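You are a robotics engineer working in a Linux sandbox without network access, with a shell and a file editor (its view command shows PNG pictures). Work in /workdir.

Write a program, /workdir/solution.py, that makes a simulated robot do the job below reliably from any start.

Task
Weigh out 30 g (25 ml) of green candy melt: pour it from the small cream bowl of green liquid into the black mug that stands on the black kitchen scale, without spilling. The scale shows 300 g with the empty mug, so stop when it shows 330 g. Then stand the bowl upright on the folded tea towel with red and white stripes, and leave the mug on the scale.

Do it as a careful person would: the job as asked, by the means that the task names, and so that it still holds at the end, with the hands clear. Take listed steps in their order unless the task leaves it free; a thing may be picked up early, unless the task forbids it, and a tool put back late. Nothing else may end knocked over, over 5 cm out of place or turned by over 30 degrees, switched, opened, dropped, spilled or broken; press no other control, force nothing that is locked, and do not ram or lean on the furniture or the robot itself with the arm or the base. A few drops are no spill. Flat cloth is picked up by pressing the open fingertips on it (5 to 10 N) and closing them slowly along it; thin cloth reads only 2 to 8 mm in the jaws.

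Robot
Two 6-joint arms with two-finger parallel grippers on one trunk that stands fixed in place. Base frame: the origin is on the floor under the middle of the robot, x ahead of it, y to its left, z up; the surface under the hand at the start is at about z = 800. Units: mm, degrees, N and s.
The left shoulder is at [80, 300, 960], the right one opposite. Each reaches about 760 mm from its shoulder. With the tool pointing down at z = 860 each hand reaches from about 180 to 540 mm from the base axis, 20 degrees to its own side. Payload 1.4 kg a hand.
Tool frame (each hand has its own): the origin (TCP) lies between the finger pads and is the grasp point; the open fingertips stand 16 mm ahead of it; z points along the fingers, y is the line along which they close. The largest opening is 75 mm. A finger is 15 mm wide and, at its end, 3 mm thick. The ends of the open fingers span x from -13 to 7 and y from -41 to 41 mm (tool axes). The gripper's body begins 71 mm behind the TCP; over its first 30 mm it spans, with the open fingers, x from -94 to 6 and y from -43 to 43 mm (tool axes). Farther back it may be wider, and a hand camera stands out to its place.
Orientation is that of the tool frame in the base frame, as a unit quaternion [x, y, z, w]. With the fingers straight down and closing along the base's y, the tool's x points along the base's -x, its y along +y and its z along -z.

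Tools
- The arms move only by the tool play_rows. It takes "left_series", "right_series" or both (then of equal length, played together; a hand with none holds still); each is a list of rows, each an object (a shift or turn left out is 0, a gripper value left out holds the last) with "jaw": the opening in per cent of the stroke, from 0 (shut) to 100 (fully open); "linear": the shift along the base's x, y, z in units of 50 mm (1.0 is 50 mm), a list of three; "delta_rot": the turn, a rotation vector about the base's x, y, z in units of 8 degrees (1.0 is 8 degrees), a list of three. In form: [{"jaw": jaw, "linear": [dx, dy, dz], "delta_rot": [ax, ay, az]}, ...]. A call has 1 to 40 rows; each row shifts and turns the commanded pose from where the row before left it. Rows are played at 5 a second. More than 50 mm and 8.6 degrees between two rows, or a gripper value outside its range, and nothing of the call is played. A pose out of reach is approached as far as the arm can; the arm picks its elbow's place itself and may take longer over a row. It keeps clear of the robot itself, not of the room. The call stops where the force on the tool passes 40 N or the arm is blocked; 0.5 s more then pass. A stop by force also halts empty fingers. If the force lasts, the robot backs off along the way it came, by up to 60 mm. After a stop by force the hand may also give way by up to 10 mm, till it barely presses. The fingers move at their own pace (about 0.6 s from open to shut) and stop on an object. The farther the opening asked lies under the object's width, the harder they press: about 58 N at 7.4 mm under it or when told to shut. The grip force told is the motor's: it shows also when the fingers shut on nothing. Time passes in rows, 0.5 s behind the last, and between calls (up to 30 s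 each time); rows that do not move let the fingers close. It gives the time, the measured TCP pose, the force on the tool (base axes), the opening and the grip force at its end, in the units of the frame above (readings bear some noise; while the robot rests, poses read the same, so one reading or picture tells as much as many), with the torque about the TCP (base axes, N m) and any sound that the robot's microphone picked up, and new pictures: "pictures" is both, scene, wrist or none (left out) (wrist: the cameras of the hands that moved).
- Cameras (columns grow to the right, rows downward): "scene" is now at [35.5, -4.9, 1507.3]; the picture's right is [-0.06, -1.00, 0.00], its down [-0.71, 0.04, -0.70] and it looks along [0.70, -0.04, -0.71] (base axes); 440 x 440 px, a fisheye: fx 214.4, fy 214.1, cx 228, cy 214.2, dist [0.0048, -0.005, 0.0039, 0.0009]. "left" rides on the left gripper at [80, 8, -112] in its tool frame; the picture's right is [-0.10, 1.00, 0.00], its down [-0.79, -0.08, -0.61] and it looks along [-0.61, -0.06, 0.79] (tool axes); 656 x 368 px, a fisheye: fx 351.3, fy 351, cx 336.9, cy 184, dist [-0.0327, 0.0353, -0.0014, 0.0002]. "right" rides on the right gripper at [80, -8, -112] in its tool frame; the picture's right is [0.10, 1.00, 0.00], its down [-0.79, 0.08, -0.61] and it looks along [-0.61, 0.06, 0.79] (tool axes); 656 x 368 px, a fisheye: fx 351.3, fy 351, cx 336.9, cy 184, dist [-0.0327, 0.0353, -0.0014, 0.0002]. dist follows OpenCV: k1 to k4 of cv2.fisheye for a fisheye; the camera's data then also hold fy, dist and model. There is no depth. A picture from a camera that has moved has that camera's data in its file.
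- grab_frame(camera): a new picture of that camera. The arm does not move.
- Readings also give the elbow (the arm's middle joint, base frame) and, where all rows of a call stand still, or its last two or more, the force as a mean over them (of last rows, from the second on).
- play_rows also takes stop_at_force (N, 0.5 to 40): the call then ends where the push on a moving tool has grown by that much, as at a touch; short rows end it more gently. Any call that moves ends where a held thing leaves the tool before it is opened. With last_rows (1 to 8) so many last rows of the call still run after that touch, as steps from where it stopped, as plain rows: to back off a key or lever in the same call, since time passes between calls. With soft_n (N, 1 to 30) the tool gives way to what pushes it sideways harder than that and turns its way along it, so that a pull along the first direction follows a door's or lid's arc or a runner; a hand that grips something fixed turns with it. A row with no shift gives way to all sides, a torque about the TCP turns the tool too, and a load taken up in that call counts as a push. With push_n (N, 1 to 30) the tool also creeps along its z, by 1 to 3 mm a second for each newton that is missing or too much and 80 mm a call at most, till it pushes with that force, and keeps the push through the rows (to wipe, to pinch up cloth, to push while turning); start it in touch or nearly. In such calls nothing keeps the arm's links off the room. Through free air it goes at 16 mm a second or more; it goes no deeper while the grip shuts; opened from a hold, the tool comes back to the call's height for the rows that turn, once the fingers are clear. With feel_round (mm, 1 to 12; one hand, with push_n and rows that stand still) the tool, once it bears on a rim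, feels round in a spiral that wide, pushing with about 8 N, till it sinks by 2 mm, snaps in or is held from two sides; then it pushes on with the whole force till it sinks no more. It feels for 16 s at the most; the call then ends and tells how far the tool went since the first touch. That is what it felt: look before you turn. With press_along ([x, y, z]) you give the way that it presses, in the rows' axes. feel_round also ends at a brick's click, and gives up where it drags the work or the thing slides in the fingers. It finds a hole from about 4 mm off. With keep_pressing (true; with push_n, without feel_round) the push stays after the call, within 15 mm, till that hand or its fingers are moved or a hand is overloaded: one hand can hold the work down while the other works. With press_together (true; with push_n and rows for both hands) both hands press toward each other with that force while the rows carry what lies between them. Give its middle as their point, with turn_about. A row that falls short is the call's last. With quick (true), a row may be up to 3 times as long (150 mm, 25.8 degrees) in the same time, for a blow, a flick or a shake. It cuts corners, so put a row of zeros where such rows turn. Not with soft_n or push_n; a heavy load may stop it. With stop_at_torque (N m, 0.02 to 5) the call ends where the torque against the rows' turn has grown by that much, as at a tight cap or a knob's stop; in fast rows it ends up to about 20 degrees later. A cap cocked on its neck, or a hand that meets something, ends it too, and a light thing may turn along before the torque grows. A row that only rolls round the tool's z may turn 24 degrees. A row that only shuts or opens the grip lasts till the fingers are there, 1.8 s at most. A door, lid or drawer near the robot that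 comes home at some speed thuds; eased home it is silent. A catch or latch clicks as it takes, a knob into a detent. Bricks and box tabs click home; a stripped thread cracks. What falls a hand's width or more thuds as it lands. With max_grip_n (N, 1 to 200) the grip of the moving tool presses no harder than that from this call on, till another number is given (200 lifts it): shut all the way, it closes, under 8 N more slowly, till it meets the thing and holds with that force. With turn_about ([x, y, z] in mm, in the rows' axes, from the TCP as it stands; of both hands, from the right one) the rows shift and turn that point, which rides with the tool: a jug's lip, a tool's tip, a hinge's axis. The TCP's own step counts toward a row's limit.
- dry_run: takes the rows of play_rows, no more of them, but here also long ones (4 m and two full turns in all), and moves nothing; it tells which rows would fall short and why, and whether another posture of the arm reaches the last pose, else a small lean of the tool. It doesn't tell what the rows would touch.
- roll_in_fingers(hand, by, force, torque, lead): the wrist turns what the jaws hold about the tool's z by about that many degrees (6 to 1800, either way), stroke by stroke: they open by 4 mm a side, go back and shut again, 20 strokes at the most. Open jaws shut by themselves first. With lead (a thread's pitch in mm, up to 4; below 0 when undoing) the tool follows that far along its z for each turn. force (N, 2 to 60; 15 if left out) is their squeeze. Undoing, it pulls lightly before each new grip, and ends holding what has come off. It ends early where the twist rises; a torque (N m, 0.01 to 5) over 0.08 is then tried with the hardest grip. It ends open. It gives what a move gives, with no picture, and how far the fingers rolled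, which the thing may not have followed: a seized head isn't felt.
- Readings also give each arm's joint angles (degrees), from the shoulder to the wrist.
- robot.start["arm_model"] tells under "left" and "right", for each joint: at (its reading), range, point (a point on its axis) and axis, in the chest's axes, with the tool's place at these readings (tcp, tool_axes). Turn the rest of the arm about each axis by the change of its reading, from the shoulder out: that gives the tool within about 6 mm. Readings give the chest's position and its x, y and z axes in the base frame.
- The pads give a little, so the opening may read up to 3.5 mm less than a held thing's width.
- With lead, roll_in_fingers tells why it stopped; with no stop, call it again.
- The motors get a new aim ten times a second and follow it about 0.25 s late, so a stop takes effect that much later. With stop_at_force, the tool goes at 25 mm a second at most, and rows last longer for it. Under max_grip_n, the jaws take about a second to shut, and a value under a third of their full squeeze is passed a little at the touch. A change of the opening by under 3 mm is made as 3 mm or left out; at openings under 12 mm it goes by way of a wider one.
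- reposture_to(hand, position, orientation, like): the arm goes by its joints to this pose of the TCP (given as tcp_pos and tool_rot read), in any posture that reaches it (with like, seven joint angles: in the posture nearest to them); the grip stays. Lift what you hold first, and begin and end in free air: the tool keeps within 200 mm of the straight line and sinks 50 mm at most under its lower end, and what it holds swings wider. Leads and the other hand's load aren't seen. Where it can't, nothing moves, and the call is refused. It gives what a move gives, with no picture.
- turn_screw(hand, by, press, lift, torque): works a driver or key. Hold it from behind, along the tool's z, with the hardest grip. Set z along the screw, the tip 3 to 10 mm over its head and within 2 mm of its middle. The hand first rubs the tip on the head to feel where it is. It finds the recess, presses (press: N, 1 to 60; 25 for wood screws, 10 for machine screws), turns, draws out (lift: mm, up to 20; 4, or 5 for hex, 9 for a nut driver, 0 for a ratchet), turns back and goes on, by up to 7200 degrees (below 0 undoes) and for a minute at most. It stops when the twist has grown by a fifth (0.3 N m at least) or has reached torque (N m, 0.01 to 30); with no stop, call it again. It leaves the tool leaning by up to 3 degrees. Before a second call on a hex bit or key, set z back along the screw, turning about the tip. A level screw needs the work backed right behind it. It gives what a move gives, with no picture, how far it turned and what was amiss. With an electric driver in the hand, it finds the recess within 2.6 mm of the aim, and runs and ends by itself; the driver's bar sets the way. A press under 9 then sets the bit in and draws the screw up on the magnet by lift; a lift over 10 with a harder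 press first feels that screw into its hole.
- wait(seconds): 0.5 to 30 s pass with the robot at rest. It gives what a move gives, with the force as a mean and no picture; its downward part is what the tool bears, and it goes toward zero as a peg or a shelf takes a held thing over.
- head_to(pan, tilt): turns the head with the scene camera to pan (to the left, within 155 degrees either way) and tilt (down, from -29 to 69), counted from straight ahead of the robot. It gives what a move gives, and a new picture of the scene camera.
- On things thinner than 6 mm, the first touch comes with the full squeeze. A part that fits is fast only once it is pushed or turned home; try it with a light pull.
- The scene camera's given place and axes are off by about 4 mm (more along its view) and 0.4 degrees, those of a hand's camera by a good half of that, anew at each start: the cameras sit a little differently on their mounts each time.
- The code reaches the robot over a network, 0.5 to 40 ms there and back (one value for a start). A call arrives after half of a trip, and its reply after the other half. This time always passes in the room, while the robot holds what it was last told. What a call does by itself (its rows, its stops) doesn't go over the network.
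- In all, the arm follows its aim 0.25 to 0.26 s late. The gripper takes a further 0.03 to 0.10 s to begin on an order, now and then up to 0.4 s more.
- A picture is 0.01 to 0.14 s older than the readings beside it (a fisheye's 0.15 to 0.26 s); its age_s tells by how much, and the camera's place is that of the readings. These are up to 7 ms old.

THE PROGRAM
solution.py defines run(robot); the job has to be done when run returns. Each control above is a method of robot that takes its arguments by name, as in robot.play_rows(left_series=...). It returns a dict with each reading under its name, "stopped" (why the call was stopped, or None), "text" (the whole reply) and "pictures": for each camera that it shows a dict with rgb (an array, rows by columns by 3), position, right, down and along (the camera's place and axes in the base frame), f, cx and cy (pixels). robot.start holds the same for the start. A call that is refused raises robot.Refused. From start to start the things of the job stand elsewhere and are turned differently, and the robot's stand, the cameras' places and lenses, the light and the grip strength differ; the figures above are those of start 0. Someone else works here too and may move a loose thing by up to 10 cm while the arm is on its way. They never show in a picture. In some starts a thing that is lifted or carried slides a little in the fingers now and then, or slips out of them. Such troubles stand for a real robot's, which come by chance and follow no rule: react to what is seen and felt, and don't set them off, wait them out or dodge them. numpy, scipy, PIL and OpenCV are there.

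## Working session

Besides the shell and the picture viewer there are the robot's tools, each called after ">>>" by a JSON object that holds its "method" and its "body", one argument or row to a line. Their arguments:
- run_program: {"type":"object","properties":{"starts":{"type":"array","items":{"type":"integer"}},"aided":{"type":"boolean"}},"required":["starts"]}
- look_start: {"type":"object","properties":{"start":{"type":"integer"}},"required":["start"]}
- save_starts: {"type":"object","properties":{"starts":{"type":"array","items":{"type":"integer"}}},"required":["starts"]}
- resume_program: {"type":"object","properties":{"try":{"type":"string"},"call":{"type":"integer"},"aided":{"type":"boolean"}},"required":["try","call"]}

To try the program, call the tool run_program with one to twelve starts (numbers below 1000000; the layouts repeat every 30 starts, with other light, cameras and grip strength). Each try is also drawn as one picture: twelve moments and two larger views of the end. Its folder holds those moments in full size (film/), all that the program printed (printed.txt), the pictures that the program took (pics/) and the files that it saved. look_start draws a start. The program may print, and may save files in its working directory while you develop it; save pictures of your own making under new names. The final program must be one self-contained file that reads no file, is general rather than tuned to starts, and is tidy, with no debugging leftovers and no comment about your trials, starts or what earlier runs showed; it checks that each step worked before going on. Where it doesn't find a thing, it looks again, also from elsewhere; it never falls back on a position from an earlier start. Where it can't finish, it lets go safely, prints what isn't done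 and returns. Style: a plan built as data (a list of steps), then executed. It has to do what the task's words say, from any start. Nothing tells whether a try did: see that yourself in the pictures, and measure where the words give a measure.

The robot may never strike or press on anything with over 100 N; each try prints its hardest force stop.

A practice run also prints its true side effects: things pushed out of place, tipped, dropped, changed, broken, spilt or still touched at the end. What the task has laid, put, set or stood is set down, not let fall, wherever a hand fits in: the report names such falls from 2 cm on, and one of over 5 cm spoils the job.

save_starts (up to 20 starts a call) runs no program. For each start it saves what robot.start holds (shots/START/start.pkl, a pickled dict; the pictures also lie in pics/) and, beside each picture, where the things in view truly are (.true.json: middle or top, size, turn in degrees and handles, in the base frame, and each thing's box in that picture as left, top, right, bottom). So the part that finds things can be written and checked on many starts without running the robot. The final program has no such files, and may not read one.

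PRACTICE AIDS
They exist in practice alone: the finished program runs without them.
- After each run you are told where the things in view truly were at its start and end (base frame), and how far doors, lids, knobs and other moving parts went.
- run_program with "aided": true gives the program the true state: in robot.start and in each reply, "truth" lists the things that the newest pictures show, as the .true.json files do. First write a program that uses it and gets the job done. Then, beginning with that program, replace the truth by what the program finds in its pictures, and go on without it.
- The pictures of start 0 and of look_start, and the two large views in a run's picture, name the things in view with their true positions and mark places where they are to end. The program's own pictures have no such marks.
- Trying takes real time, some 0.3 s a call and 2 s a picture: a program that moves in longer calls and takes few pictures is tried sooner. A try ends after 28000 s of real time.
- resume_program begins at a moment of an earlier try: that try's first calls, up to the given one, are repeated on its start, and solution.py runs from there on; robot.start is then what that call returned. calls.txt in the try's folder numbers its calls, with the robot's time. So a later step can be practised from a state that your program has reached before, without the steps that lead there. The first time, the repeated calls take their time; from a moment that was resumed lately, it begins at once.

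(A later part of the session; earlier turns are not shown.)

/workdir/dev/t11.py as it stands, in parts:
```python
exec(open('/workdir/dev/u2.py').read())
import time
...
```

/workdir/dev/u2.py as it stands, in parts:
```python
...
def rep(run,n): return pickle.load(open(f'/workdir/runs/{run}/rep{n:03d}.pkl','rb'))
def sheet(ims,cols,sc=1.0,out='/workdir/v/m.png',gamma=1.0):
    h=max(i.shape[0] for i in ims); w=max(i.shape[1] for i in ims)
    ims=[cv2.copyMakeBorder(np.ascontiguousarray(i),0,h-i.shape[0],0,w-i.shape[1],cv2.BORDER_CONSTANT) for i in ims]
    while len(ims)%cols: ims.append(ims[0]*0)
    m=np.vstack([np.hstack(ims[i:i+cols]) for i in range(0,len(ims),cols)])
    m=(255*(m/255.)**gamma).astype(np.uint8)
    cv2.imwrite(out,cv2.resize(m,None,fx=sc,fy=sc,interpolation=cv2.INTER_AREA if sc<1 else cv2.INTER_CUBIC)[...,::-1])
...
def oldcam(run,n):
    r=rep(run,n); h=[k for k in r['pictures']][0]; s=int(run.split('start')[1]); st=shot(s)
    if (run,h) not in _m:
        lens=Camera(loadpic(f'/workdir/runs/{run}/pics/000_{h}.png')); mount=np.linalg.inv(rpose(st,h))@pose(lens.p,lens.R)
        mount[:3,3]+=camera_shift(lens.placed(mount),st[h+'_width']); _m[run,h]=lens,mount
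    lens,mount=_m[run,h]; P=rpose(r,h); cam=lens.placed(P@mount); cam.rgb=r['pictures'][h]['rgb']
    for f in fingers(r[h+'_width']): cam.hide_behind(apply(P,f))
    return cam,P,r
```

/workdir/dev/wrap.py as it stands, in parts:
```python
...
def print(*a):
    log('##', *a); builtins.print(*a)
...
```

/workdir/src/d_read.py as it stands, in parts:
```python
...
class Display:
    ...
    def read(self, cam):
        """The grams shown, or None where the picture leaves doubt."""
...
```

```bash
cd /workdir; cut -c1-190 runs/014_start1/log.txt
```

```text
2 swing left p [301.  398.3 999.4] lag [-1.   1.7  0.6] q4 105 w 74.9 F [3.1, 0.7, 1.7]
4 swing right p [ 300.9 -398.9 1000. ] lag [-0.9 -1.1 -0. ] q4 105 w 74.9 F [5.0, -1.5, 3.4]
5 survey bowl [712.  44. 839.] mug [ 406. -152.  913.] towel [373.7 130.8 817. ] scale [ 390. -152.  818.] [[872.0, 116.0, 990.0, 38.0], [712.0, -192.0, 949.0, 38.0]]
grasp left 50 9
6 swing left p [604.1 123.  999.1] lag [ 2.7 -2.8 -2.9] q4 61 w 74.9 F [-4.9, 2.7, -0.9]
9 bowl 32 fit 0.66 at [705.8  47.1 834.2] d [-6.2  3.1 -4.8] tilt [ 2.2 -0.8] [705.   47.3 814.7] [([710.0, 47.0, 820.0], 106.0, 0)]
10 nudge left p [687.3  89.  862.7] lag [-0.3 -1.6 -5.7] q4 48 w 33.6 F [-14.1, 5.9, -0.6]
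12 bowl 14 fit 0.62 at [708.   46.5 835.6] d [ 2.2 -0.6  1.4] tilt [ 1.8 -0.8] [707.4  46.7 816.1] [([710.0, 47.0, 820.0], 106.0, 0)]
13 nudge left p [700.1  85.1 839.7] lag [-0.4 -0.  -7.4] q4 40 w 33.6 F [-6.9, 3.3, 1.5]
15 bowl 10 fit 0.68 at [709.9  45.9 835.9] d [ 1.9 -0.6  0.3] tilt [ 1.4 -1.3] [709.4  46.3 816.4] [([710.0, 47.0, 820.0], 106.0, 0)]
16 trim left p [697.1  82.8 837.4] lag [-3.  -0.8 -8.9] q4 40 w 33.6 F [-3.5, 1.2, 0.5]
18 bowl 10 fit 0.67 at [709.9  45.8 835.6] d [ 0.  -0.  -0.3] tilt [ 1.6 -1.2] [709.3  46.3 816.1] [([710.0, 47.0, 820.0], 106.0, 0)]
19 trim left p [695.5  82.8 835.7] lag [-3.3 -1.2 -8.5] q4 39 w 33.6 F [-1.4, 1.2, 1.6]
21 bowl 10 fit 0.65 at [709.7  45.4 835.7] d [-0.2 -0.4  0.1] tilt [ 1.5 -1. ] [709.2  45.7 816.2] [([710.0, 47.0, 820.0], 106.0, 0)]
22 nudge left p [702.   83.2 835.8] lag [-0.7 -0.1 -9.7] q4 39 w 33.6 F [-0.6, -0.6, 1.4]
24 bowl 10 fit 0.65 at [710.2  45.6 835.7] d [0.5 0.2 0. ] tilt [ 1.4 -1.2] [709.7  46.  816.2] [([710.0, 47.0, 820.0], 106.0, 0)]
25 set_jaws left p [702.2  83.  832.7] lag [-0.9  0.1 -6.6] q4 39 w 4.8 F [-7.5, 3.1, 0.4]
29 bowl 12 fit 0.66 at [712.6  47.1 871.4] d [-1.6  2.   2.1] tilt [-1.  -2.6] [712.9  47.9 851.9] [([712.0, 49.0, 854.0], 104.0, 3)]
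30 t49.8 carry tilt 0.0/3.7 err [ -4.3   0.8 -20.4] sag [ 2.6 -0.5 19.4] w 4.8 q4 43
31 t54.5 carry tilt 0.0/2.7 err [ 1.2  4.6 -9.3] sag [-0.4 -3.1 13.5] w 4.5 q4 79
32 t56.2 carry tilt 6.0/6.1 err [-3.1  1.9 -0.1] sag [ 1.6 -4.3 13.7] w 4.5 q4 83
33 t57.6 carry tilt 6.0/6.0 err [-1.7  0.8  6.3] sag [ 2.7 -4.8 10.1] w 4.5 q4 85
35 bowl 12 fit 0.59 at [455.1 -39.2 984.3] d [ 1.  -1.5 -1.9] tilt [-5.4 -5.3] [457.  -37.4 964.9] [([456.0, -41.0, 967.0], 54.0, 9)]
35 mug_ 30 fit 0.78 at [ 401.7 -148.4  911.2] d [-4.3  3.6 -1.8] tilt [ 1.7 -1. ]  [([403.0, -168.0, 865.0], -90.0, 0)]
36 t63.0 carry tilt 6.0/6.5 err [-2.3  2.9 -0.1] sag [ 3.9 -6.4 10. ] w 4.5 q4 78
37 swing right p [ 281.6 -212.   930.6] lag [-0.8  1.8 -0.4] q4 131 w 74.9 F [1.0, -1.2, 1.4]
39 -> None
41 -> None
43 -> None
45 -> None
47 -> None
49 -> None
51 -> None
53 -> None
## Could not get the scale's display in view: cannot read the scale.
54 swing right p [ 299.9 -397.5  997.5] lag [ 0.1 -2.5  2.5] q4 106 w 74.9 F [-1.7, 2.9, -2.9]
55 t85.3 carry tilt 0.0/2.8 err [ 1.9 -4.7 -6.6] sag [ 2.8 -3.6 13.5] w 4.2 q4 81
57 t97.7 carry tilt 0.0/2.8 err [-6.4 -4.8 -3. ] sag [3.9 2.9 9.6] w 4.2 q4 110
58 survey bowl [712.  44. 839.] mug [ 408. -152.  913.] towel [373.5 131.2 817. ] scale [ 390. -152.  818.] [[872.0, 116.0, 990.0, 38.0], [712.0, -192.0, 949.0, 38.0]]
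60 t110.7 carry tilt 0.0/2.0 err [-2.1  5.9 -0.3] sag [ 1.6 -3.8  8.1] w 4.2 q4 79
61 t112.4 carry tilt 6.0/6.0 err [-1.4  1.6  4.7] sag [ 2.4 -4.7  5.3] w 4.2 q4 82
62 t114.0 carry tilt 6.0/6.0 err [-1.3  1.1  3.4] sag [ 3.2 -5.4  3.4] w 4.2 q4 86
64 bowl 12 fit 0.47 at [455.6 -47.4 972.6] d [ -0.7 -10.  -10.6] tilt [-1.8 -7.5] [456.2 -44.8 953.2] [([460.0, -41.0, 965.0], 58.0, 13)]
64 mug_ 30 fit 0.74 at [ 401.2 -148.5  911.1] d [-6.8  3.5 -1.9] tilt [ 1.7 -1. ]  [([403.0, -168.0, 865.0], -90.0, 0)]
65 t119.0 carry tilt 6.0/6.7 err [ 0.5  2.3 -5.6] sag [ 2.6 -6.4  6.3] w 4.2 q4 79
66 swing right p [ 269.3 -228.3  915.4] lag [-0.6  0.7  0.3] q4 154 w 74.9 F [0.4, 0.4, 1.0]
68 -> 300
70 -> 300
72 t132.4 carry tilt 8.0/8.3 err [-0.4 -0.2  0.9] sag [ 2.6 -6.4  6.3] w 4.2 q4 79 -> 300
74 t133.3 carry tilt 9.5/9.7 err [-0.4  0.6 -1.7] sag [ 2.6 -6.4  6.3] w 4.2 q4 78 -> 300
76 t134.2 carry tilt 11.0/11.2 err [-1.5  0.4 -3.4] sag [ 3.1 -6.4  8.2] w 4.2 q4 79 -> None
78 t135.0 carry tilt 11.0/11.3 err [-0.7  0.  -1. ] sag [ 3.1 -6.4  8.2] w 4.2 q4 78 -> None
80 t135.8 carry tilt 11.0/11.3 err [-0.6 -0.1 -0.9] sag [ 3.1 -6.4  8.2] w 4.2 q4 78 -> 300
82 t136.6 carry tilt 12.5/12.8 err [-0.5  0.5 -2.2] sag [ 3.1 -6.4  8.2] w 4.2 q4 78 -> None
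84 t137.4 carry tilt 12.5/12.7 err [-0.3  0.3 -1.4] sag [ 3.1 -6.4  8.2] w 4.2 q4 78 -> None
86 t138.3 carry tilt 12.5/12.7 err [-0.3  0.3 -1.3] sag [ 3.1 -6.4  8.2] w 4.2 q4 78 -> None
88 t139.7 carry tilt 0.0/2.3 err [-0.4 -1.6  2.5] sag [ 3.2 -5.2  6. ] w 4.2 q4 80
## Could not pour until the scale shows 330 g: lost sight of the scale's display.
89 swing right p [ 299.2 -399.2  997.9] lag [ 0.8 -0.8  2.1] q4 106 w 74.9 F [-2.2, 0.0, -3.0]
90 t149.7 carry tilt 0.0/2.7 err [  3.1  -3.6 -10.8] sag [ 1.4 -2.8 11.9] w 4.2 q4 82
92 t161.9 carry tilt 0.0/2.6 err [-6.9 -5.1 -3. ] sag [4.  3.  9.6] w 3.8 q4 109
93 survey bowl [712.  44. 839.] mug [ 408. -152.  913.] towel [372.9 131.3 817. ] scale [ 390. -152.  818.] [[872.0, 116.0, 990.0, 38.0], [712.0, -192.0, 949.0, 38.0]]
95 t174.7 carry tilt 0.0/2.1 err [-0.6  6.3 -1.2] sag [ 0.6 -3.8  8.4] w 3.5 q4 77
96 t176.4 carry tilt 6.0/6.2 err [-2.8  0.8  1.8] sag [ 2.1 -4.1  7.2] w 3.5 q4 81
97 t178.0 carry tilt 6.0/6.3 err [-1.6  0.2  3.1] sag [ 2.9 -4.1  5.1] w 3.5 q4 84
99 bowl 12 fit 0.46 at [455.7 -41.1 980. ] d [-0.2 -2.9 -2.9] tilt [-1.4 -6.4] [456.2 -38.9 960.7] [([463.0, -34.0, 974.0], 64.0, 15)]
99 mug_ 30 fit 0.80 at [ 401.  -148.1  910.8] d [-7.   3.9 -2.2] tilt [ 1.6 -1. ]  [([403.0, -168.0, 865.0], -90.0, 0)]
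100 t183.3 carry tilt 6.0/7.1 err [-1.6  4.2 -6.2] sag [ 3.6 -6.3  8.4] w 3.5 q4 79
101 swing right p [ 291.  -216.8  930.5] lag [-0.8  2.  -1.3] q4 119 w 74.9 F [2.1, -2.4, 1.6]
103 -> 300
105 -> 300
107 t192.4 carry tilt 10.5/10.9 err [ 0.2  0.8 -1.6] sag [ 3.6 -6.3  8.4] w 3.5 q4 78 -> 300
109 t193.2 carry tilt 12.0/12.4 err [-0.2  0.2 -2.4] sag [ 3.6 -6.3  8.4] w 3.5 q4 77 -> 300
111 t194.0 carry tilt 13.5/13.5 err [-0.6 -0.1 -2.9] sag [ 3.6 -6.3  8.4] w 3.5 q4 77 -> 300
113 t194.8 carry tilt 15.0/15.3 err [-0.1  0.5 -3.8] sag [ 3.2 -6.3 10.3] w 3.5 q4 77 -> 300
115 t195.7 carry tilt 16.5/16.6 err [ 0. -0.  1.] sag [ 3.2 -6.3 10.3] w 3.5 q4 76 -> 301
117 t196.5 carry tilt 17.2/17.2 err [ 0.3 -0.1  0.9] sag [ 3.2 -6.3 10.3] w 3.5 q4 75 -> 302
119 t197.3 carry tilt 17.9/17.8 err [-0.2 -0.4  0.7] sag [ 3.2 -6.3 10.3] w 3.5 q4 75 -> 303
121 t198.1 carry tilt 18.6/18.8 err [-0.   0.3  0.3] sag [ 3.2 -6.3 10.3] w 3.5 q4 75 -> 305
123 t198.9 carry tilt 19.3/19.3 err [ 0.1 -0.5  1.3] sag [ 3.2 -6.3 10.3] w 3.5 q4 75 -> 306
125 t199.8 carry tilt 20.0/20.2 err [0.3 0.1 0.8] sag [ 3.2 -6.3 10.3] w 3.5 q4 75 -> 308
127 t200.6 carry tilt 20.0/20.2 err [0.3 0.1 0.9] sag [ 3.2 -6.3 10.3] w 3.5 q4 75 -> 309
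129 t201.4 carry tilt 20.7/20.8 err [-0.6 -0.7  0.9] sag [ 3.2 -6.3 10.3] w 3.5 q4 75 -> 310
131 t202.3 carry tilt 21.4/21.2 err [-0.5 -0.4  0.7] sag [ 3.2 -6.3 10.3] w 3.5 q4 75 -> 312
133 t203.1 carry tilt 22.1/22.2 err [-0.4 -1.   0.9] sag [ 3.2 -6.3 10.3] w 3.5 q4 75 -> 313
135 t203.9 carry tilt 22.8/22.8 err [-0.2 -0.7  1.5] sag [ 3.2 -6.3 10.3] w 3.5 q4 74 -> 315
137 t204.8 carry tilt 22.8/22.8 err [-0.2 -0.7  1.4] sag [ 3.2 -6.3 10.3] w 3.5 q4 74 -> 316
139 t205.6 carry tilt 23.5/23.6 err [ 0.  -0.6  1.8] sag [ 3.2 -6.3 10.3] w 3.5 q4 74 -> 317
141 t206.4 carry tilt 23.5/23.6 err [ 0.  -0.6  1.7] sag [ 3.2 -6.3 10.3] w 3.5 q4 74 -> 319
143 t207.3 carry tilt 23.5/23.6 err [ 0.  -0.7  1.8] sag [ 3.2 -6.3 10.3] w 3.5 q4 74 -> 320
145 t208.1 carry tilt 23.5/23.6 err [ 0.  -0.7  1.8] sag [ 3.2 -6.3 10.3] w 3.5 q4 74 -> 321
147 t208.9 carry tilt 23.5/23.6 err [ 0.  -0.8  1.9] sag [ 3.2 -6.3 10.3] w 3.5 q4 73 -> 322
149 t209.8 carry tilt 23.5/23.6 err [ 0.  -0.8  1.9] sag [ 3.2 -6.3 10.3] w 3.5 q4 73 -> 322
151 t210.6 carry tilt 24.2/24.0 err [ 0.1 -0.7  1.9] sag [ 3.2 -6.3 10.3] w 3.5 q4 73 -> 323
153 t211.4 carry tilt 24.9/25.0 err [ 0.2 -0.3  1.7] sag [ 3.2 -6.3 10.3] w 3.5 q4 73 -> 324
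155 t212.3 carry tilt 25.6/25.5 err [-0.3 -0.7  1.5] sag [ 3.2 -6.3 10.3] w 3.5 q4 73 -> 325
157 t213.1 carry tilt 25.6/25.5 err [-0.3 -0.7  1.6] sag [ 3.2 -6.3 10.3] w 3.5 q4 73 -> 325
159 t213.9 carry tilt 25.6/25.5 err [-0.3 -0.8  1.6] sag [ 3.2 -6.3 10.3] w 3.5 q4 73 -> 326
161 t214.8 carry tilt 25.6/25.5 err [-0.3 -0.8  1.6] sag [ 3.2 -6.3 10.3] w 3.5 q4 73 -> 327
163 t215.6 carry tilt 25.6/25.5 err [-0.3 -0.9  1.7] sag [ 3.2 -6.3 10.3] w 3.5 q4 73 -> 327
165 t216.4 carry tilt 25.6/25.5 err [-0.4 -0.9  1.7] sag [ 3.2 -6.3 10.3] w 3.5 q4 73 -> 328
167 t217.3 carry tilt 25.6/25.5 err [-0.4 -0.9  1.7] sag [ 3.2 -6.3 10.3] w 3.5 q4 73 -> 328
169 t218.1 carry tilt 26.3/26.2 err [-0.3 -0.5  1.8] sag [ 3.2 -6.3 10.3] w 3.5 q4 73 -> 329
171 t219.0 carry tilt 26.3/26.2 err [-0.3 -0.5  1.8] sag [ 3.2 -6.3 10.3] w 3.5 q4 73 -> 329
173 t219.8 carry tilt 26.3/26.2 err [-0.3 -0.6  1.8] sag [ 3.2 -6.3 10.3] w 3.5 q4 73 -> 329
175 t220.6 carry tilt 26.3/26.2 err [-0.3 -0.6  1.8] sag [ 3.2 -6.3 10.3] w 3.5 q4 73 -> 330
177 t222.3 carry tilt 10.3/11.5 err [-0.4 -2.8 -3.8] sag [ 3.1 -4.1 12. ] w 3.5 q4 75
179 -> 329
181 -> 326
183 -> 326
185 t229.6 carry tilt 24.3/24.1 err [0.6 0.6 0.4] sag [ 3.1 -4.1 12. ] w 3.5 q4 73 -> 326
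187 t230.5 carry tilt 25.0/24.9 err [0.8 1.3 0.1] sag [ 3.1 -4.1 12. ] w 3.5 q4 73 -> 331
189 t232.1 carry tilt 9.0/10.4 err [-0.2 -0.2 -5.8] sag [ 2.8 -3.5 14.8] w 3.2 q4 76
191 -> 327
193 -> 327
195 t238.0 carry tilt 23.0/23.1 err [-0.   0.9  3.2] sag [ 1.8 -3.9 10.5] w 3.2 q4 72 -> 327
197 t238.8 carry tilt 23.7/23.6 err [-1.1  0.5  1.9] sag [ 1.8 -3.9 10.5] w 3.2 q4 72 -> 327
199 t239.6 carry tilt 24.4/24.4 err [-0.8  0.9  1.4] sag [ 1.8 -3.9 10.5] w 3.2 q4 72 -> 327
201 t240.5 carry tilt 25.1/25.2 err [-1.7  0.7  1.4] sag [ 1.8 -3.9 10.5] w 3.2 q4 72 -> 327
203 t241.3 carry tilt 25.8/25.6 err [-1.9  0.8  1.5] sag [ 1.8 -3.9 10.5] w 3.2 q4 72 -> 327
205 t242.1 carry tilt 26.5/26.4 err [-1.9  1.2  1.1] sag [ 1.8 -3.9 10.5] w 3.2 q4 72 -> 327
207 t242.9 carry tilt 27.2/27.1 err [-1.8  1.6  1.1] sag [ 1.8 -3.9 10.5] w 3.2 q4 72 -> 327
209 t243.8 carry tilt 27.9/27.8 err [-2.7  0.9  1.1] sag [ 1.8 -3.9 10.5] w 3.2 q4 72 -> 327
211 t244.6 carry tilt 28.6/28.3 err [-2.2  1.7  1.1] sag [ 1.8 -3.9 10.5] w 3.2 q4 72 -> 327
213 t245.4 carry tilt 29.3/29.1 err [-2.3  2.1  1.6] sag [ 1.8 -3.9 10.5] w 3.2 q4 72 -> 327
215 t246.2 carry tilt 30.0/29.8 err [-2.   1.8  2.5] sag [ 1.8 -3.9 10.5] w 3.2 q4 72 -> 332
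217 t247.9 carry tilt 14.0/15.0 err [-1.9 -0.4 -5.2] sag [ 2.5 -3.1 13. ] w 3.2 q4 75
219 -> 334
221 -> 329
223 -> 329
225 t255.2 carry tilt 28.0/27.8 err [-0.8  0.9  5.4] sag [ 2.4 -4.2  5.9] w 3.2 q4 71 -> 329
227 t256.0 carry tilt 28.7/28.7 err [-0.6  0.3  1.7] sag [ 2.4 -4.2  5.9] w 3.2 q4 71 -> 335
229 t257.6 carry tilt 12.7/14.0 err [-0.6 -1.2 -9.9] sag [ 2.4 -2.9 11.1] w 3.2 q4 74
231 -> 331
233 -> 331
234 t262.5 carry tilt 0.0/3.1 err [ 0.1  0.2 -6.7] sag [ 2.1 -2.7 14.4] w 3.2 q4 76
236 -> 332
238 -> 332
239 swing right p [ 299.4 -398.2  995.5] lag [ 0.6 -1.8  4.5] q4 106 w 74.9 F [1.3, -0.2, -1.0]
242 bowl 12 fit 0.26 at [ 431.4 -122.9  987.4] d [8.2 0.8 1. ] tilt [ 1.8 -2. ] [ 430.8 -122.2  967.9] [([428.0, -125.0, 974.0], 64.0, 15)]
243 t275.1 carry tilt 0.0/1.9 err [-0.2  0.9  1.8] sag [0. 0. 8.] w 3.2 q4 121
244 t277.6 carry tilt 0.0/1.8 err [-3.6  1.5  6.1] sag [ 2.2 -0.8  4. ] w 3.2 q4 136
246 t279.6 carry tilt 0.0/1.9 err [-1.9  1.1  1.1] sag [ 2.2 -0.8  4. ] w 3.2 q4 141
247 line left p [384.7 177.1 892.1] lag [ 3.7 -1.8  2. ] q4 142 w 3.2 F [-0.3, -1.2, 1.1]
248 line left p [385.  177.  888.4] lag [ 3.4 -1.7  1.7] q4 142 w 3.2 F [0.4, -0.8, 0.6]
249 line left p [385.2 176.9 884. ] lag [ 3.2 -1.6  2.1] q4 142 w 3.2 F [-0.1, -0.9, 1.2]
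250 line left p [385.6 176.8 880.5] lag [ 2.8 -1.5  1.6] q4 143 w 3.2 F [-0.4, -0.6, 0.6]
251 line left p [384.9 176.5 875.8] lag [ 3.5 -1.2  2.3] q4 144 w 3.2 F [0.0, -0.4, 1.1]
252 line left p [385.6 176.9 872. ] lag [ 2.8 -1.6  2.1] q4 144 w 3.2 F [-0.8, 0.1, 1.3]
253 line left p [385.  177.  867.6] lag [ 3.4 -1.7  2.5] q4 144 w 3.2 F [-0.5, 0.1, 0.6]
254 line left p [385.5 177.2 863.9] lag [ 2.9 -1.9  2.2] q4 145 w 3.2 F [2.8, -0.7, -0.5]
255 line left p [384.9 176.8 859.8] lag [ 3.5 -1.5  2.3] q4 145 w 3.2 F [0.3, -0.1, 0.3]
256 line left p [386.5 176.6 856.9] lag [ 1.9 -1.3  1.2] q4 146 w 3.2 F [-0.5, -0.7, 4.0]
257 line left p [387.9 175.3 856.7] lag [ 0.5 -0.  -2.6] q4 146 w 3.2 F [0.8, 1.0, 3.1]
258 line left p [390.8 173.5 856.1] lag [-2.4  1.8 -6. ] q4 146 w 3.2 F [-0.9, 0.3, 3.7]
259 set_jaws left p [391.  173.5 856.4] lag [-2.6  1.8 -6.3] q4 146 w 33.3 F [-0.2, 0.2, -1.0]
262 swing left p [300.6 397.8 999.9] lag [-0.6  2.2  0.1] q4 106 w 33.3 F [-1.1, -2.0, -1.3]
263 set_jaws left p [300.5 398.5 999.8] lag [-0.5  1.5  0.2] q4 106 w 74.6 F [-1.1, -2.1, -1.3]
264 survey bowl [388. 126. 856.] mug [ 408. -152.  913.] towel [373.3 130.9 817. ] scale [ 390. -152.  818.] [[874.0, 117.0, 989.0, 38.0], [712.0, -191.0, 950.0, 38.0]]
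## Done: the scale shows 332 g and the bowl stands on the towel.
```

View /workdir/runs/014_start1/film.png

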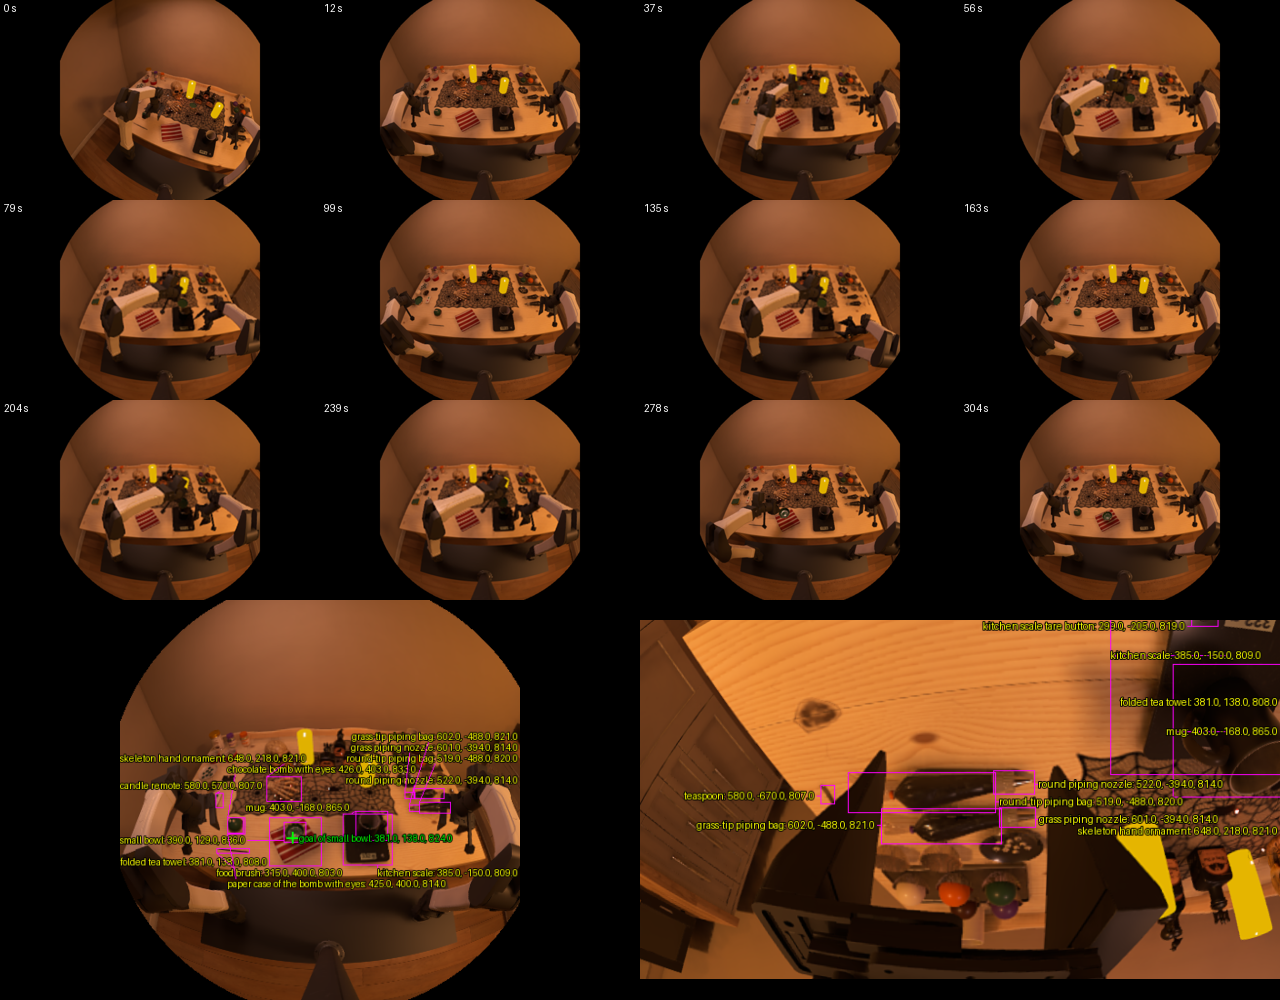

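```bash
cd /workdir; ls -la --time-style=full-iso runs/014_start1/rep005.pkl runs/014_start1/log.txt runs/014_start2/rep005.pkl runs/014_start2/log.txt; cat > dev/v1.py <<'E'
exec(open('/workdir/dev/u2.py').read())
run=sys.argv[1]; ims=[]
for n in map(int,sys.argv[2:]):
    r=rep(run,n); h=[k for k in r['pictures']][0]; im=r['pictures'][h]['rgb'].copy(); cv2.putText(im,str(n),(5,20),0,0.7,(255,255,255),2); ims.append(im)
sheet(ims,2)
E
python3 dev/v1.py 014_start1 39 68 179 183
```

```text
-rw-r--r-- 1 agent agent  13276 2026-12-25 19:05:14.629684959 +0000 runs/014_start1/log.txt
-rw-r--r-- 1 agent agent 585711 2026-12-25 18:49:09.952484589 +0000 runs/014_start1/rep005.pkl
-rw-r--r-- 1 agent agent   9845 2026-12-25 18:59:01.886734743 +0000 runs/014_start2/log.txt
-rw-r--r-- 1 agent agent 585649 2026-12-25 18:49:10.695458580 +0000 runs/014_start2/rep005.pkl
```

View /workdir/v/m.png

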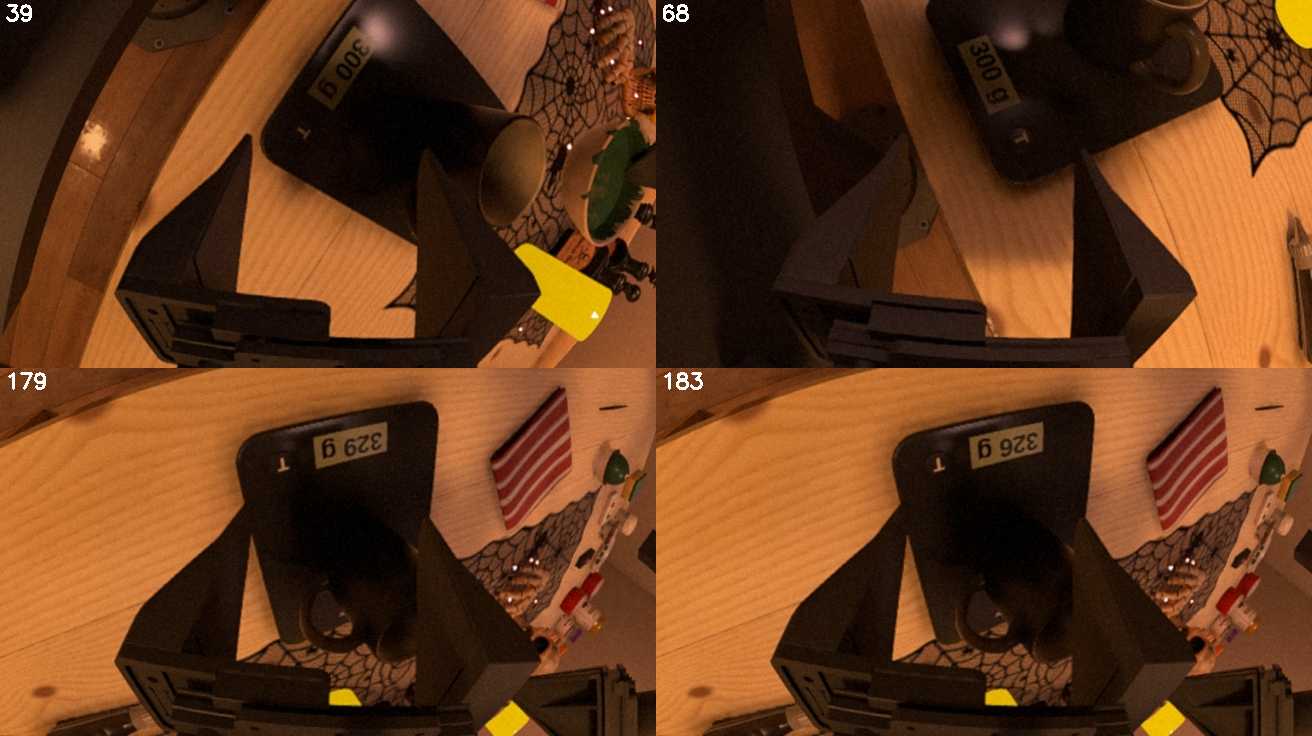

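```bash
cd /workdir; cut -c1-170 runs/014_start2/log.txt | sed -e 's/carry tilt//; s/ sag \[[^]]*\]//' | head -110
```

```text
2 swing left p [301.  399.7 999.5] lag [-1.   0.3  0.5] q4 105 w 75.0 F [3.3, 0.5, 2.8]
4 swing right p [ 300.5 -399.8  999.9] lag [-0.5 -0.2  0.1] q4 105 w 75.0 F [3.5, -0.4, 2.5]
5 survey bowl [646. -68. 839.] mug [ 350. -244.  913.] towel [292.7  57.5 817. ] scale [ 332. -244.  818.] [[819.0, 24.0, 987.0, 38.0], [653.0, -284.0, 950.0, 38.0]]
grasp right 38 -8
6 swing right p [ 549.8 -141.   998.4] lag [ 4.1  1.9 -1.2] q4 76 w 75.0 F [-4.8, -1.4, -1.8]
9 bowl 32 fit 0.58 at [643.9 -74.7 840.8] d [-2.1 -6.7  1.8] tilt [0.6 1.1] [643.7 -75.1 821.3] [([650.0, -77.0, 820.0], 27.0, 0)]
10 nudge right p [ 624.8 -118.   869.3] lag [-1.1 -0.2 -6.1] q4 66 w 33.8 F [-7.0, -2.3, 0.2]
12 bowl 14 fit 0.63 at [645.6 -75.8 840.6] d [ 1.7 -1.1 -0.2] tilt [0.5 1.6] [645.5 -76.3 821.1] [([650.0, -77.0, 820.0], 27.0, 0)]
13 nudge right p [ 638.3 -114.5  845.7] lag [ 1.9  0.9 -4.8] q4 62 w 33.8 F [-7.4, -2.1, 0.0]
15 bowl 10 fit 0.60 at [644.4 -76.5 841.1] d [-1.2 -0.7  0.5] tilt [0.5 0.6] [644.2 -76.7 821.6] [([650.0, -77.0, 820.0], 27.0, 0)]
16 nudge right p [ 636.2 -115.2  839.9] lag [1.5 0.1 7.8] q4 64 w 33.8 F [11.6, 4.3, -2.3]
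18 bowl 10 fit 0.62 at [645.4 -78.1 842.1] d [ 1.  -1.6  1. ] tilt [-0.1  0.8] [645.4 -78.3 822.6] [([650.0, -77.0, 820.0], 27.0, 0)]
19 trim right p [ 642.2 -116.5  842.2] lag [ 2.8 -1.4  9.2] q4 64 w 33.8 F [2.9, 0.4, -0.3]
21 bowl 10 fit 0.61 at [645.5 -78.2 841.9] d [ 0.1 -0.1 -0.1] tilt [-0.1  0.8] [645.5 -78.5 822.4] [([650.0, -77.0, 820.0], 27.0, 0)]
22 nudge right p [ 634.9 -116.   840.1] lag [0.1 0.7 8.6] q4 65 w 33.8 F [1.9, 1.0, -1.4]
24 bowl 10 fit 0.62 at [644.9 -76.3 841.9] d [-0.6  1.8 -0. ] tilt [-0.1  0.8] [644.9 -76.6 822.4] [([650.0, -77.0, 820.0], 27.0, 0)]
25 trim right p [ 637.  -114.8  842. ] lag [ 2.8  1.2 10. ] q4 65 w 33.8 F [6.6, 3.9, 0.0]
27 bowl 10 fit 0.64 at [645.3 -76.6 841.7] d [ 0.4 -0.3 -0.1] tilt [0.1 0.7] [645.3 -76.8 822.3] [([650.0, -77.0, 820.0], 27.0, 0)]
28 set_jaws right p [ 637.6 -113.9  842.9] lag [2.2 0.3 9.1] q4 65 w 3.8 F [3.3, 1.0, 0.3]
31 bowl 12 fit 0.62 at [646.6 -76.8 874.4] d [-1.9 -1.1 -1.4] tilt [-4.   0.2] [648.  -76.9 854.9] [([652.0, -77.0, 852.0], 30.0, 4)]
32 t53.1  0.0/3.3 err [ -4.   -1.4 -14.6] w 2.8 q4 55
33 t60.6  0.0/1.8 err [-1.6 -1.8 -1.2] w 2.8 q4 107
34 t62.3  6.0/5.9 err [-2.7 -0.9  4.9] w 2.8 q4 113
35 t63.9  6.0/6.2 err [-1.1 -0.6  1.5] w 2.8 q4 118
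37 bowl 12 fit 0.36 at [ 327.8 -363.4  990.3] d [-3.  -1.3  0.9] tilt [0.9 5.8] [ 327.5 -365.4  970.9] [([338.0, -362.0, 965.0], 32.0, 6)]
37 mug_ 30 fit 0.85 at [ 350.  -248.5  908.2] d [ 0.  -4.5 -4.8] tilt [-0.6  1.3]  [([353.0, -268.0, 865.0], -90.0, 0)]
38 t68.9  6.0/6.8 err [-3.  -1.  -0.2] w 2.8 q4 124
39 swing left p [ 245.9 -161.7  923. ] lag [-0.7 -4.6  0.1] q4 96 w 75.0 F [-2.8, 4.4, -0.6]
41 -> 300
43 -> 300
45 t80.8  8.0/8.4 err [-2.6 -0.4 -0.2] w 2.8 q4 126 -> 300
47 t81.7  9.5/10.0 err [-2.2 -0.5 -1.8] w 2.8 q4 126 -> 300
49 t82.5  11.0/11.5 err [-2.3 -0.6 -3.7] w 2.8 q4 126 -> 300
51 t83.4  12.5/13.0 err [-2.4  0.6 -2.6] w 2.8 q4 126 -> 300
53 t84.2  14.0/14.4 err [-0.4  0.2 -0.5] w 2.8 q4 125 -> 300
55 t85.0  15.5/16.0 err [-0.6  0.1 -1.7] w 2.8 q4 125 -> 300
57 t85.9  17.0/17.2 err [-0.8 -0.1 -2.5] w 2.8 q4 125 -> 300
59 t86.7  18.5/18.9 err [-1.   0.7 -2.9] w 2.8 q4 125 -> 300
61 t87.6  20.0/20.2 err [-1.1  0.1 -2.2] w 2.8 q4 125 -> 300
63 t88.4  21.5/21.5 err [-1.2 -0.  -1.9] w 2.8 q4 124 -> 300
65 t89.3  23.0/23.3 err [-1.2 -0.1 -2.3] w 2.8 q4 124 -> 300
67 t90.1  24.5/24.9 err [-0.5  0.  -1.4] w 2.8 q4 124 -> 301
69 t90.9  25.2/25.4 err [-0.8  0.2 -0.9] w 2.8 q4 124 -> 303
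71 t91.8  25.9/25.9 err [-1.   0.4 -0.1] w 2.8 q4 124 -> 305
73 t92.6  25.9/25.9 err [-0.9  0.4 -0. ] w 2.8 q4 124 -> 307
75 t93.5  25.9/25.9 err [-0.9  0.4  0.1] w 2.8 q4 124 -> 308
77 t94.3  25.9/25.9 err [-0.9  0.5  0.1] w 2.8 q4 124 -> 310
79 t95.1  25.9/25.9 err [-0.8  0.5  0.2] w 2.8 q4 124 -> 310
81 t96.0  26.6/26.6 err [-0.9  0.3  0.5] w 2.8 q4 124 -> 311
83 t96.8  27.3/27.3 err [-0.8  0.2  0.7] w 2.8 q4 124 -> 312
85 t97.7  28.0/27.9 err [-0.9  0.4  0.8] w 2.8 q4 124 -> 313
87 t98.5  28.7/28.8 err [-0.9 -0.   0.7] w 2.8 q4 124 -> 315
89 t99.3  29.4/29.7 err [-0.9  0.3  1. ] w 2.8 q4 124 -> 316
91 t100.2  30.1/30.2 err [-0.7  0.4  1.2] w 2.8 q4 124 -> 318
93 t101.0  30.1/30.2 err [-0.7  0.4  1.2] w 2.8 q4 124 -> 320
95 t101.9  30.1/30.2 err [-0.6  0.4  1.3] w 2.8 q4 124 -> 321
97 t102.7  30.1/30.2 err [-0.6  0.3  1.3] w 2.8 q4 124 -> 322
99 t103.5  30.1/30.2 err [-0.6  0.3  1.3] w 2.8 q4 124 -> 322
101 t104.4  30.8/30.8 err [-0.4  0.5  1.7] w 2.8 q4 124 -> 323
103 t105.2  31.5/31.5 err [-0.6  0.3  2.4] w 2.8 q4 123 -> 324
105 t106.1  32.2/32.0 err [-0.8  0.2  2.8] w 2.8 q4 123 -> 325
107 t106.9  32.2/32.0 err [-0.8  0.2  2.8] w 2.8 q4 123 -> 326
109 t107.8  32.2/32.0 err [-0.7  0.3  2.9] w 2.8 q4 123 -> 327
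111 t108.6  32.2/32.0 err [-0.7  0.3  2.9] w 2.8 q4 123 -> 327
113 t109.4  32.2/32.0 err [-0.7  0.3  3. ] w 2.8 q4 123 -> 328
115 t110.3  32.2/32.0 err [-0.6  0.3  3. ] w 2.8 q4 123 -> 329
117 t111.1  32.2/32.0 err [-0.6  0.2  3. ] w 2.8 q4 123 -> 329
119 t112.0  32.2/32.0 err [-0.6  0.2  3.1] w 2.8 q4 123 -> 330
121 t113.6  16.2/16.7 err [ 0.3 -0.4  3. ] w 2.8 q4 123
123 -> 326
125 -> 326
127 t119.5  30.2/30.1 err [0.  0.4 0. ] w 2.8 q4 123 -> 326
129 t120.4  30.9/30.9 err [0.2 1.1 0.4] w 2.8 q4 123 -> 326
131 t121.2  31.6/31.3 err [-0.4 -0.2  0.3] w 2.8 q4 123 -> 326
133 t122.1  32.3/32.2 err [-0.6 -0.1  0.5] w 2.8 q4 123 -> 326
135 t122.9  33.0/33.1 err [-0.9  0.2  0.6] w 2.8 q4 123 -> 326
137 t123.8  33.7/34.0 err [-0.5 -1.2  1.4] w 2.8 q4 123 -> 331
139 t125.5  17.7/18.0 err [-0.1 -0.2  0.1] w 2.0 q4 123
141 -> 328
143 -> 328
145 t131.4  31.7/31.6 err [-0.2  0.8  0.6] w 2.0 q4 123 -> 331
147 t133.1  15.7/16.5 err [-0.   0.7  1.6] w 2.0 q4 123
149 -> 333
151 -> 329
153 -> 329
155 t140.4  29.7/29.6 err [-0.4  0.1 -0.4] w 2.0 q4 122 -> 329
157 t141.3  30.4/30.6 err [-0.2  0.6  0.9] w 2.0 q4 122 -> 329
159 t142.1  31.1/30.9 err [-0.1  1.   1.1] w 2.0 q4 122 -> 329
161 t142.9  31.8/31.8 err [-0.4  0.5  1.5] w 2.0 q4 122 -> 329
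163 t143.8  32.5/32.6 err [-0.4  0.6  1.4] w 2.0 q4 122 -> 329
165 t144.6  33.2/33.1 err [-0.3  1.2  1.3] w 2.0 q4 122 -> 334
167 t146.2  17.2/17.7 err [-0.1  1.  -0.1] w 2.0 q4 122
169 -> 331
171 -> 331
172 t151.9  0.0/1.6 err [0.8 0.2 1.7] w 2.0 q4 122
174 -> 331
176 -> 331
177 swing left p [303.  399.1 999.1] lag [-3.   0.9  0.9] q4 105 w 75.0 F [2.2, -0.3, 0.0]
180 bowl 12 fit 0.64 at [ 353.4 -279.2  984.5] d [ 1.8  1.6 -7.6] tilt [-1.9  2.8] [ 354.  -280.2  965. ] [([359.0, -277.0, 964.0], 31.0, 3)]
181 t170.0  0.0/2.0 err [-3.5 -7.7  0.8] w 2.0 q4 103
182 t172.7  0.0/1.4 err [ 0.1 -1.5  4.7] w 2.0 q4 116
184 t174.8  0.0/1.4 err [ 0.3 -0.3  1.7] w 2.0 q4 120
185 line right p [314.7  24.7 893.1] lag [1.3 4.9 1.3] q4 121 w 2.0 F [0.5, -0.7, 0.7]
186 line right p [314.5  24.3 888.8] lag [1.5 5.3 1.6] q4 121 w 2.0 F [-0.1, -0.5, 0.8]
187 line right p [314.2  24.5 884.3] lag [1.8 5.1 2.1] q4 122 w 2.0 F [0.7, 1.7, 0.3]
188 line right p [314.4  23.7 881.2] lag [1.6 5.9 1.2] q4 122 w 2.0 F [-1.0, -1.3, 0.3]
189 line right p [314.5  24.8 877.3] lag [1.5 4.8 1.1] q4 123 w 2.0 F [0.3, -0.5, 1.0]
190 line right p [314.4  24.2 873.3] lag [1.6 5.4 1.1] q4 123 w 2.0 F [1.6, 1.1, 1.8]
191 line right p [314.7  25.4 869.8] lag [1.3 4.2 0.6] q4 124 w 2.0 F [1.2, 1.3, 2.1]
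192 line right p [315.6  26.1 869.1] lag [ 0.4  3.5 -2.7] q4 124 w 2.0 F [0.4, -0.8, 3.1]
```

```bash
cd /workdir; ls runs/014_start2 | grep -v 'rep\|fit'; python3 - <<'E'
import pickle
r=pickle.load(open('runs/014_start2/rep176.pkl','rb'))
for t in r['truth']:
    if t['name'] in('mug','small bowl','kitchen scale'): print(t)
print([k for k in r])
E
for r in 010_start1 011_start1 012_start1 012_start12 012_start2 012_start20 013_start2; do echo == $r; ls runs/$r | grep -v 'rep\|fit' | tr '\n' ' '; echo; done; grep -n -i -- "g \|read\|gram" runs/012_start1/log.txt | tail -30 | cut -c1-160
```

```text
calls.txt
film
film.png
log.txt
pics
printed.txt
solution.py
{'name': 'small bowl', 'centre': [359.0, -277.0, 964.0], 'size': [81.0, 81.0, 39.0], 'yaw': 31.0, 'tilt': 3, 'foot_top_z': [941.0, 987.0]}
{'name': 'mug', 'centre': [353.0, -268.0, 865.0], 'size': [116.0, 78.0, 95.0], 'yaw': -90.0, 'tilt': 0, 'foot_top_z': [818.0, 913.0], 'handles': [[353.0, -322.0, 873.0]]}
{'name': 'kitchen scale', 'centre': [335.0, -250.0, 809.0], 'size': [170.0, 220.0, 18.0], 'yaw': -90.0, 'tilt': 0, 'foot_top_z': [800.0, 818.0]}
['stopped', 'text', 'clock', 'left_tcp_pos', 'left_tool_rot', 'left_force', 'left_torque', 'left_width', 'left_grasp_force', 'left_joint angles', 'left_elbow', 'right_tcp_pos', 'right_tool_rot', 'right_force', 'right_torque', 'right_width', 'right_grasp_force', 'right_joint angles', 'right_elbow', 'chest position', 'chest axes', 'head pan, tilt', 'truth', 'pictures', "left joints allow a turn about the tool's z of", "right joints allow a turn about the tool's z of", 'left_mean force', 'right_mean force', 'taken']
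== 010_start1
calls.txt film film.png o.pkl pics printed.txt solution.py 
== 011_start1
calls.txt film film.png pics printed.txt solution.py 
== 012_start1
calls.txt film film.pkl film.png pics printed.txt solution.py 
== 012_start12
calls.txt film film.pkl film.png pics printed.txt solution.py 
== 012_start2
calls.txt film film.pkl film.png pics printed.txt solution.py 
== 012_start20
calls.txt film film.pkl film.png pics printed.txt solution.py 
== 013_start2
calls.txt film film.png log.txt pics printed.txt solution.py grep: runs/012_start1/log.txt: No such file or directory
```

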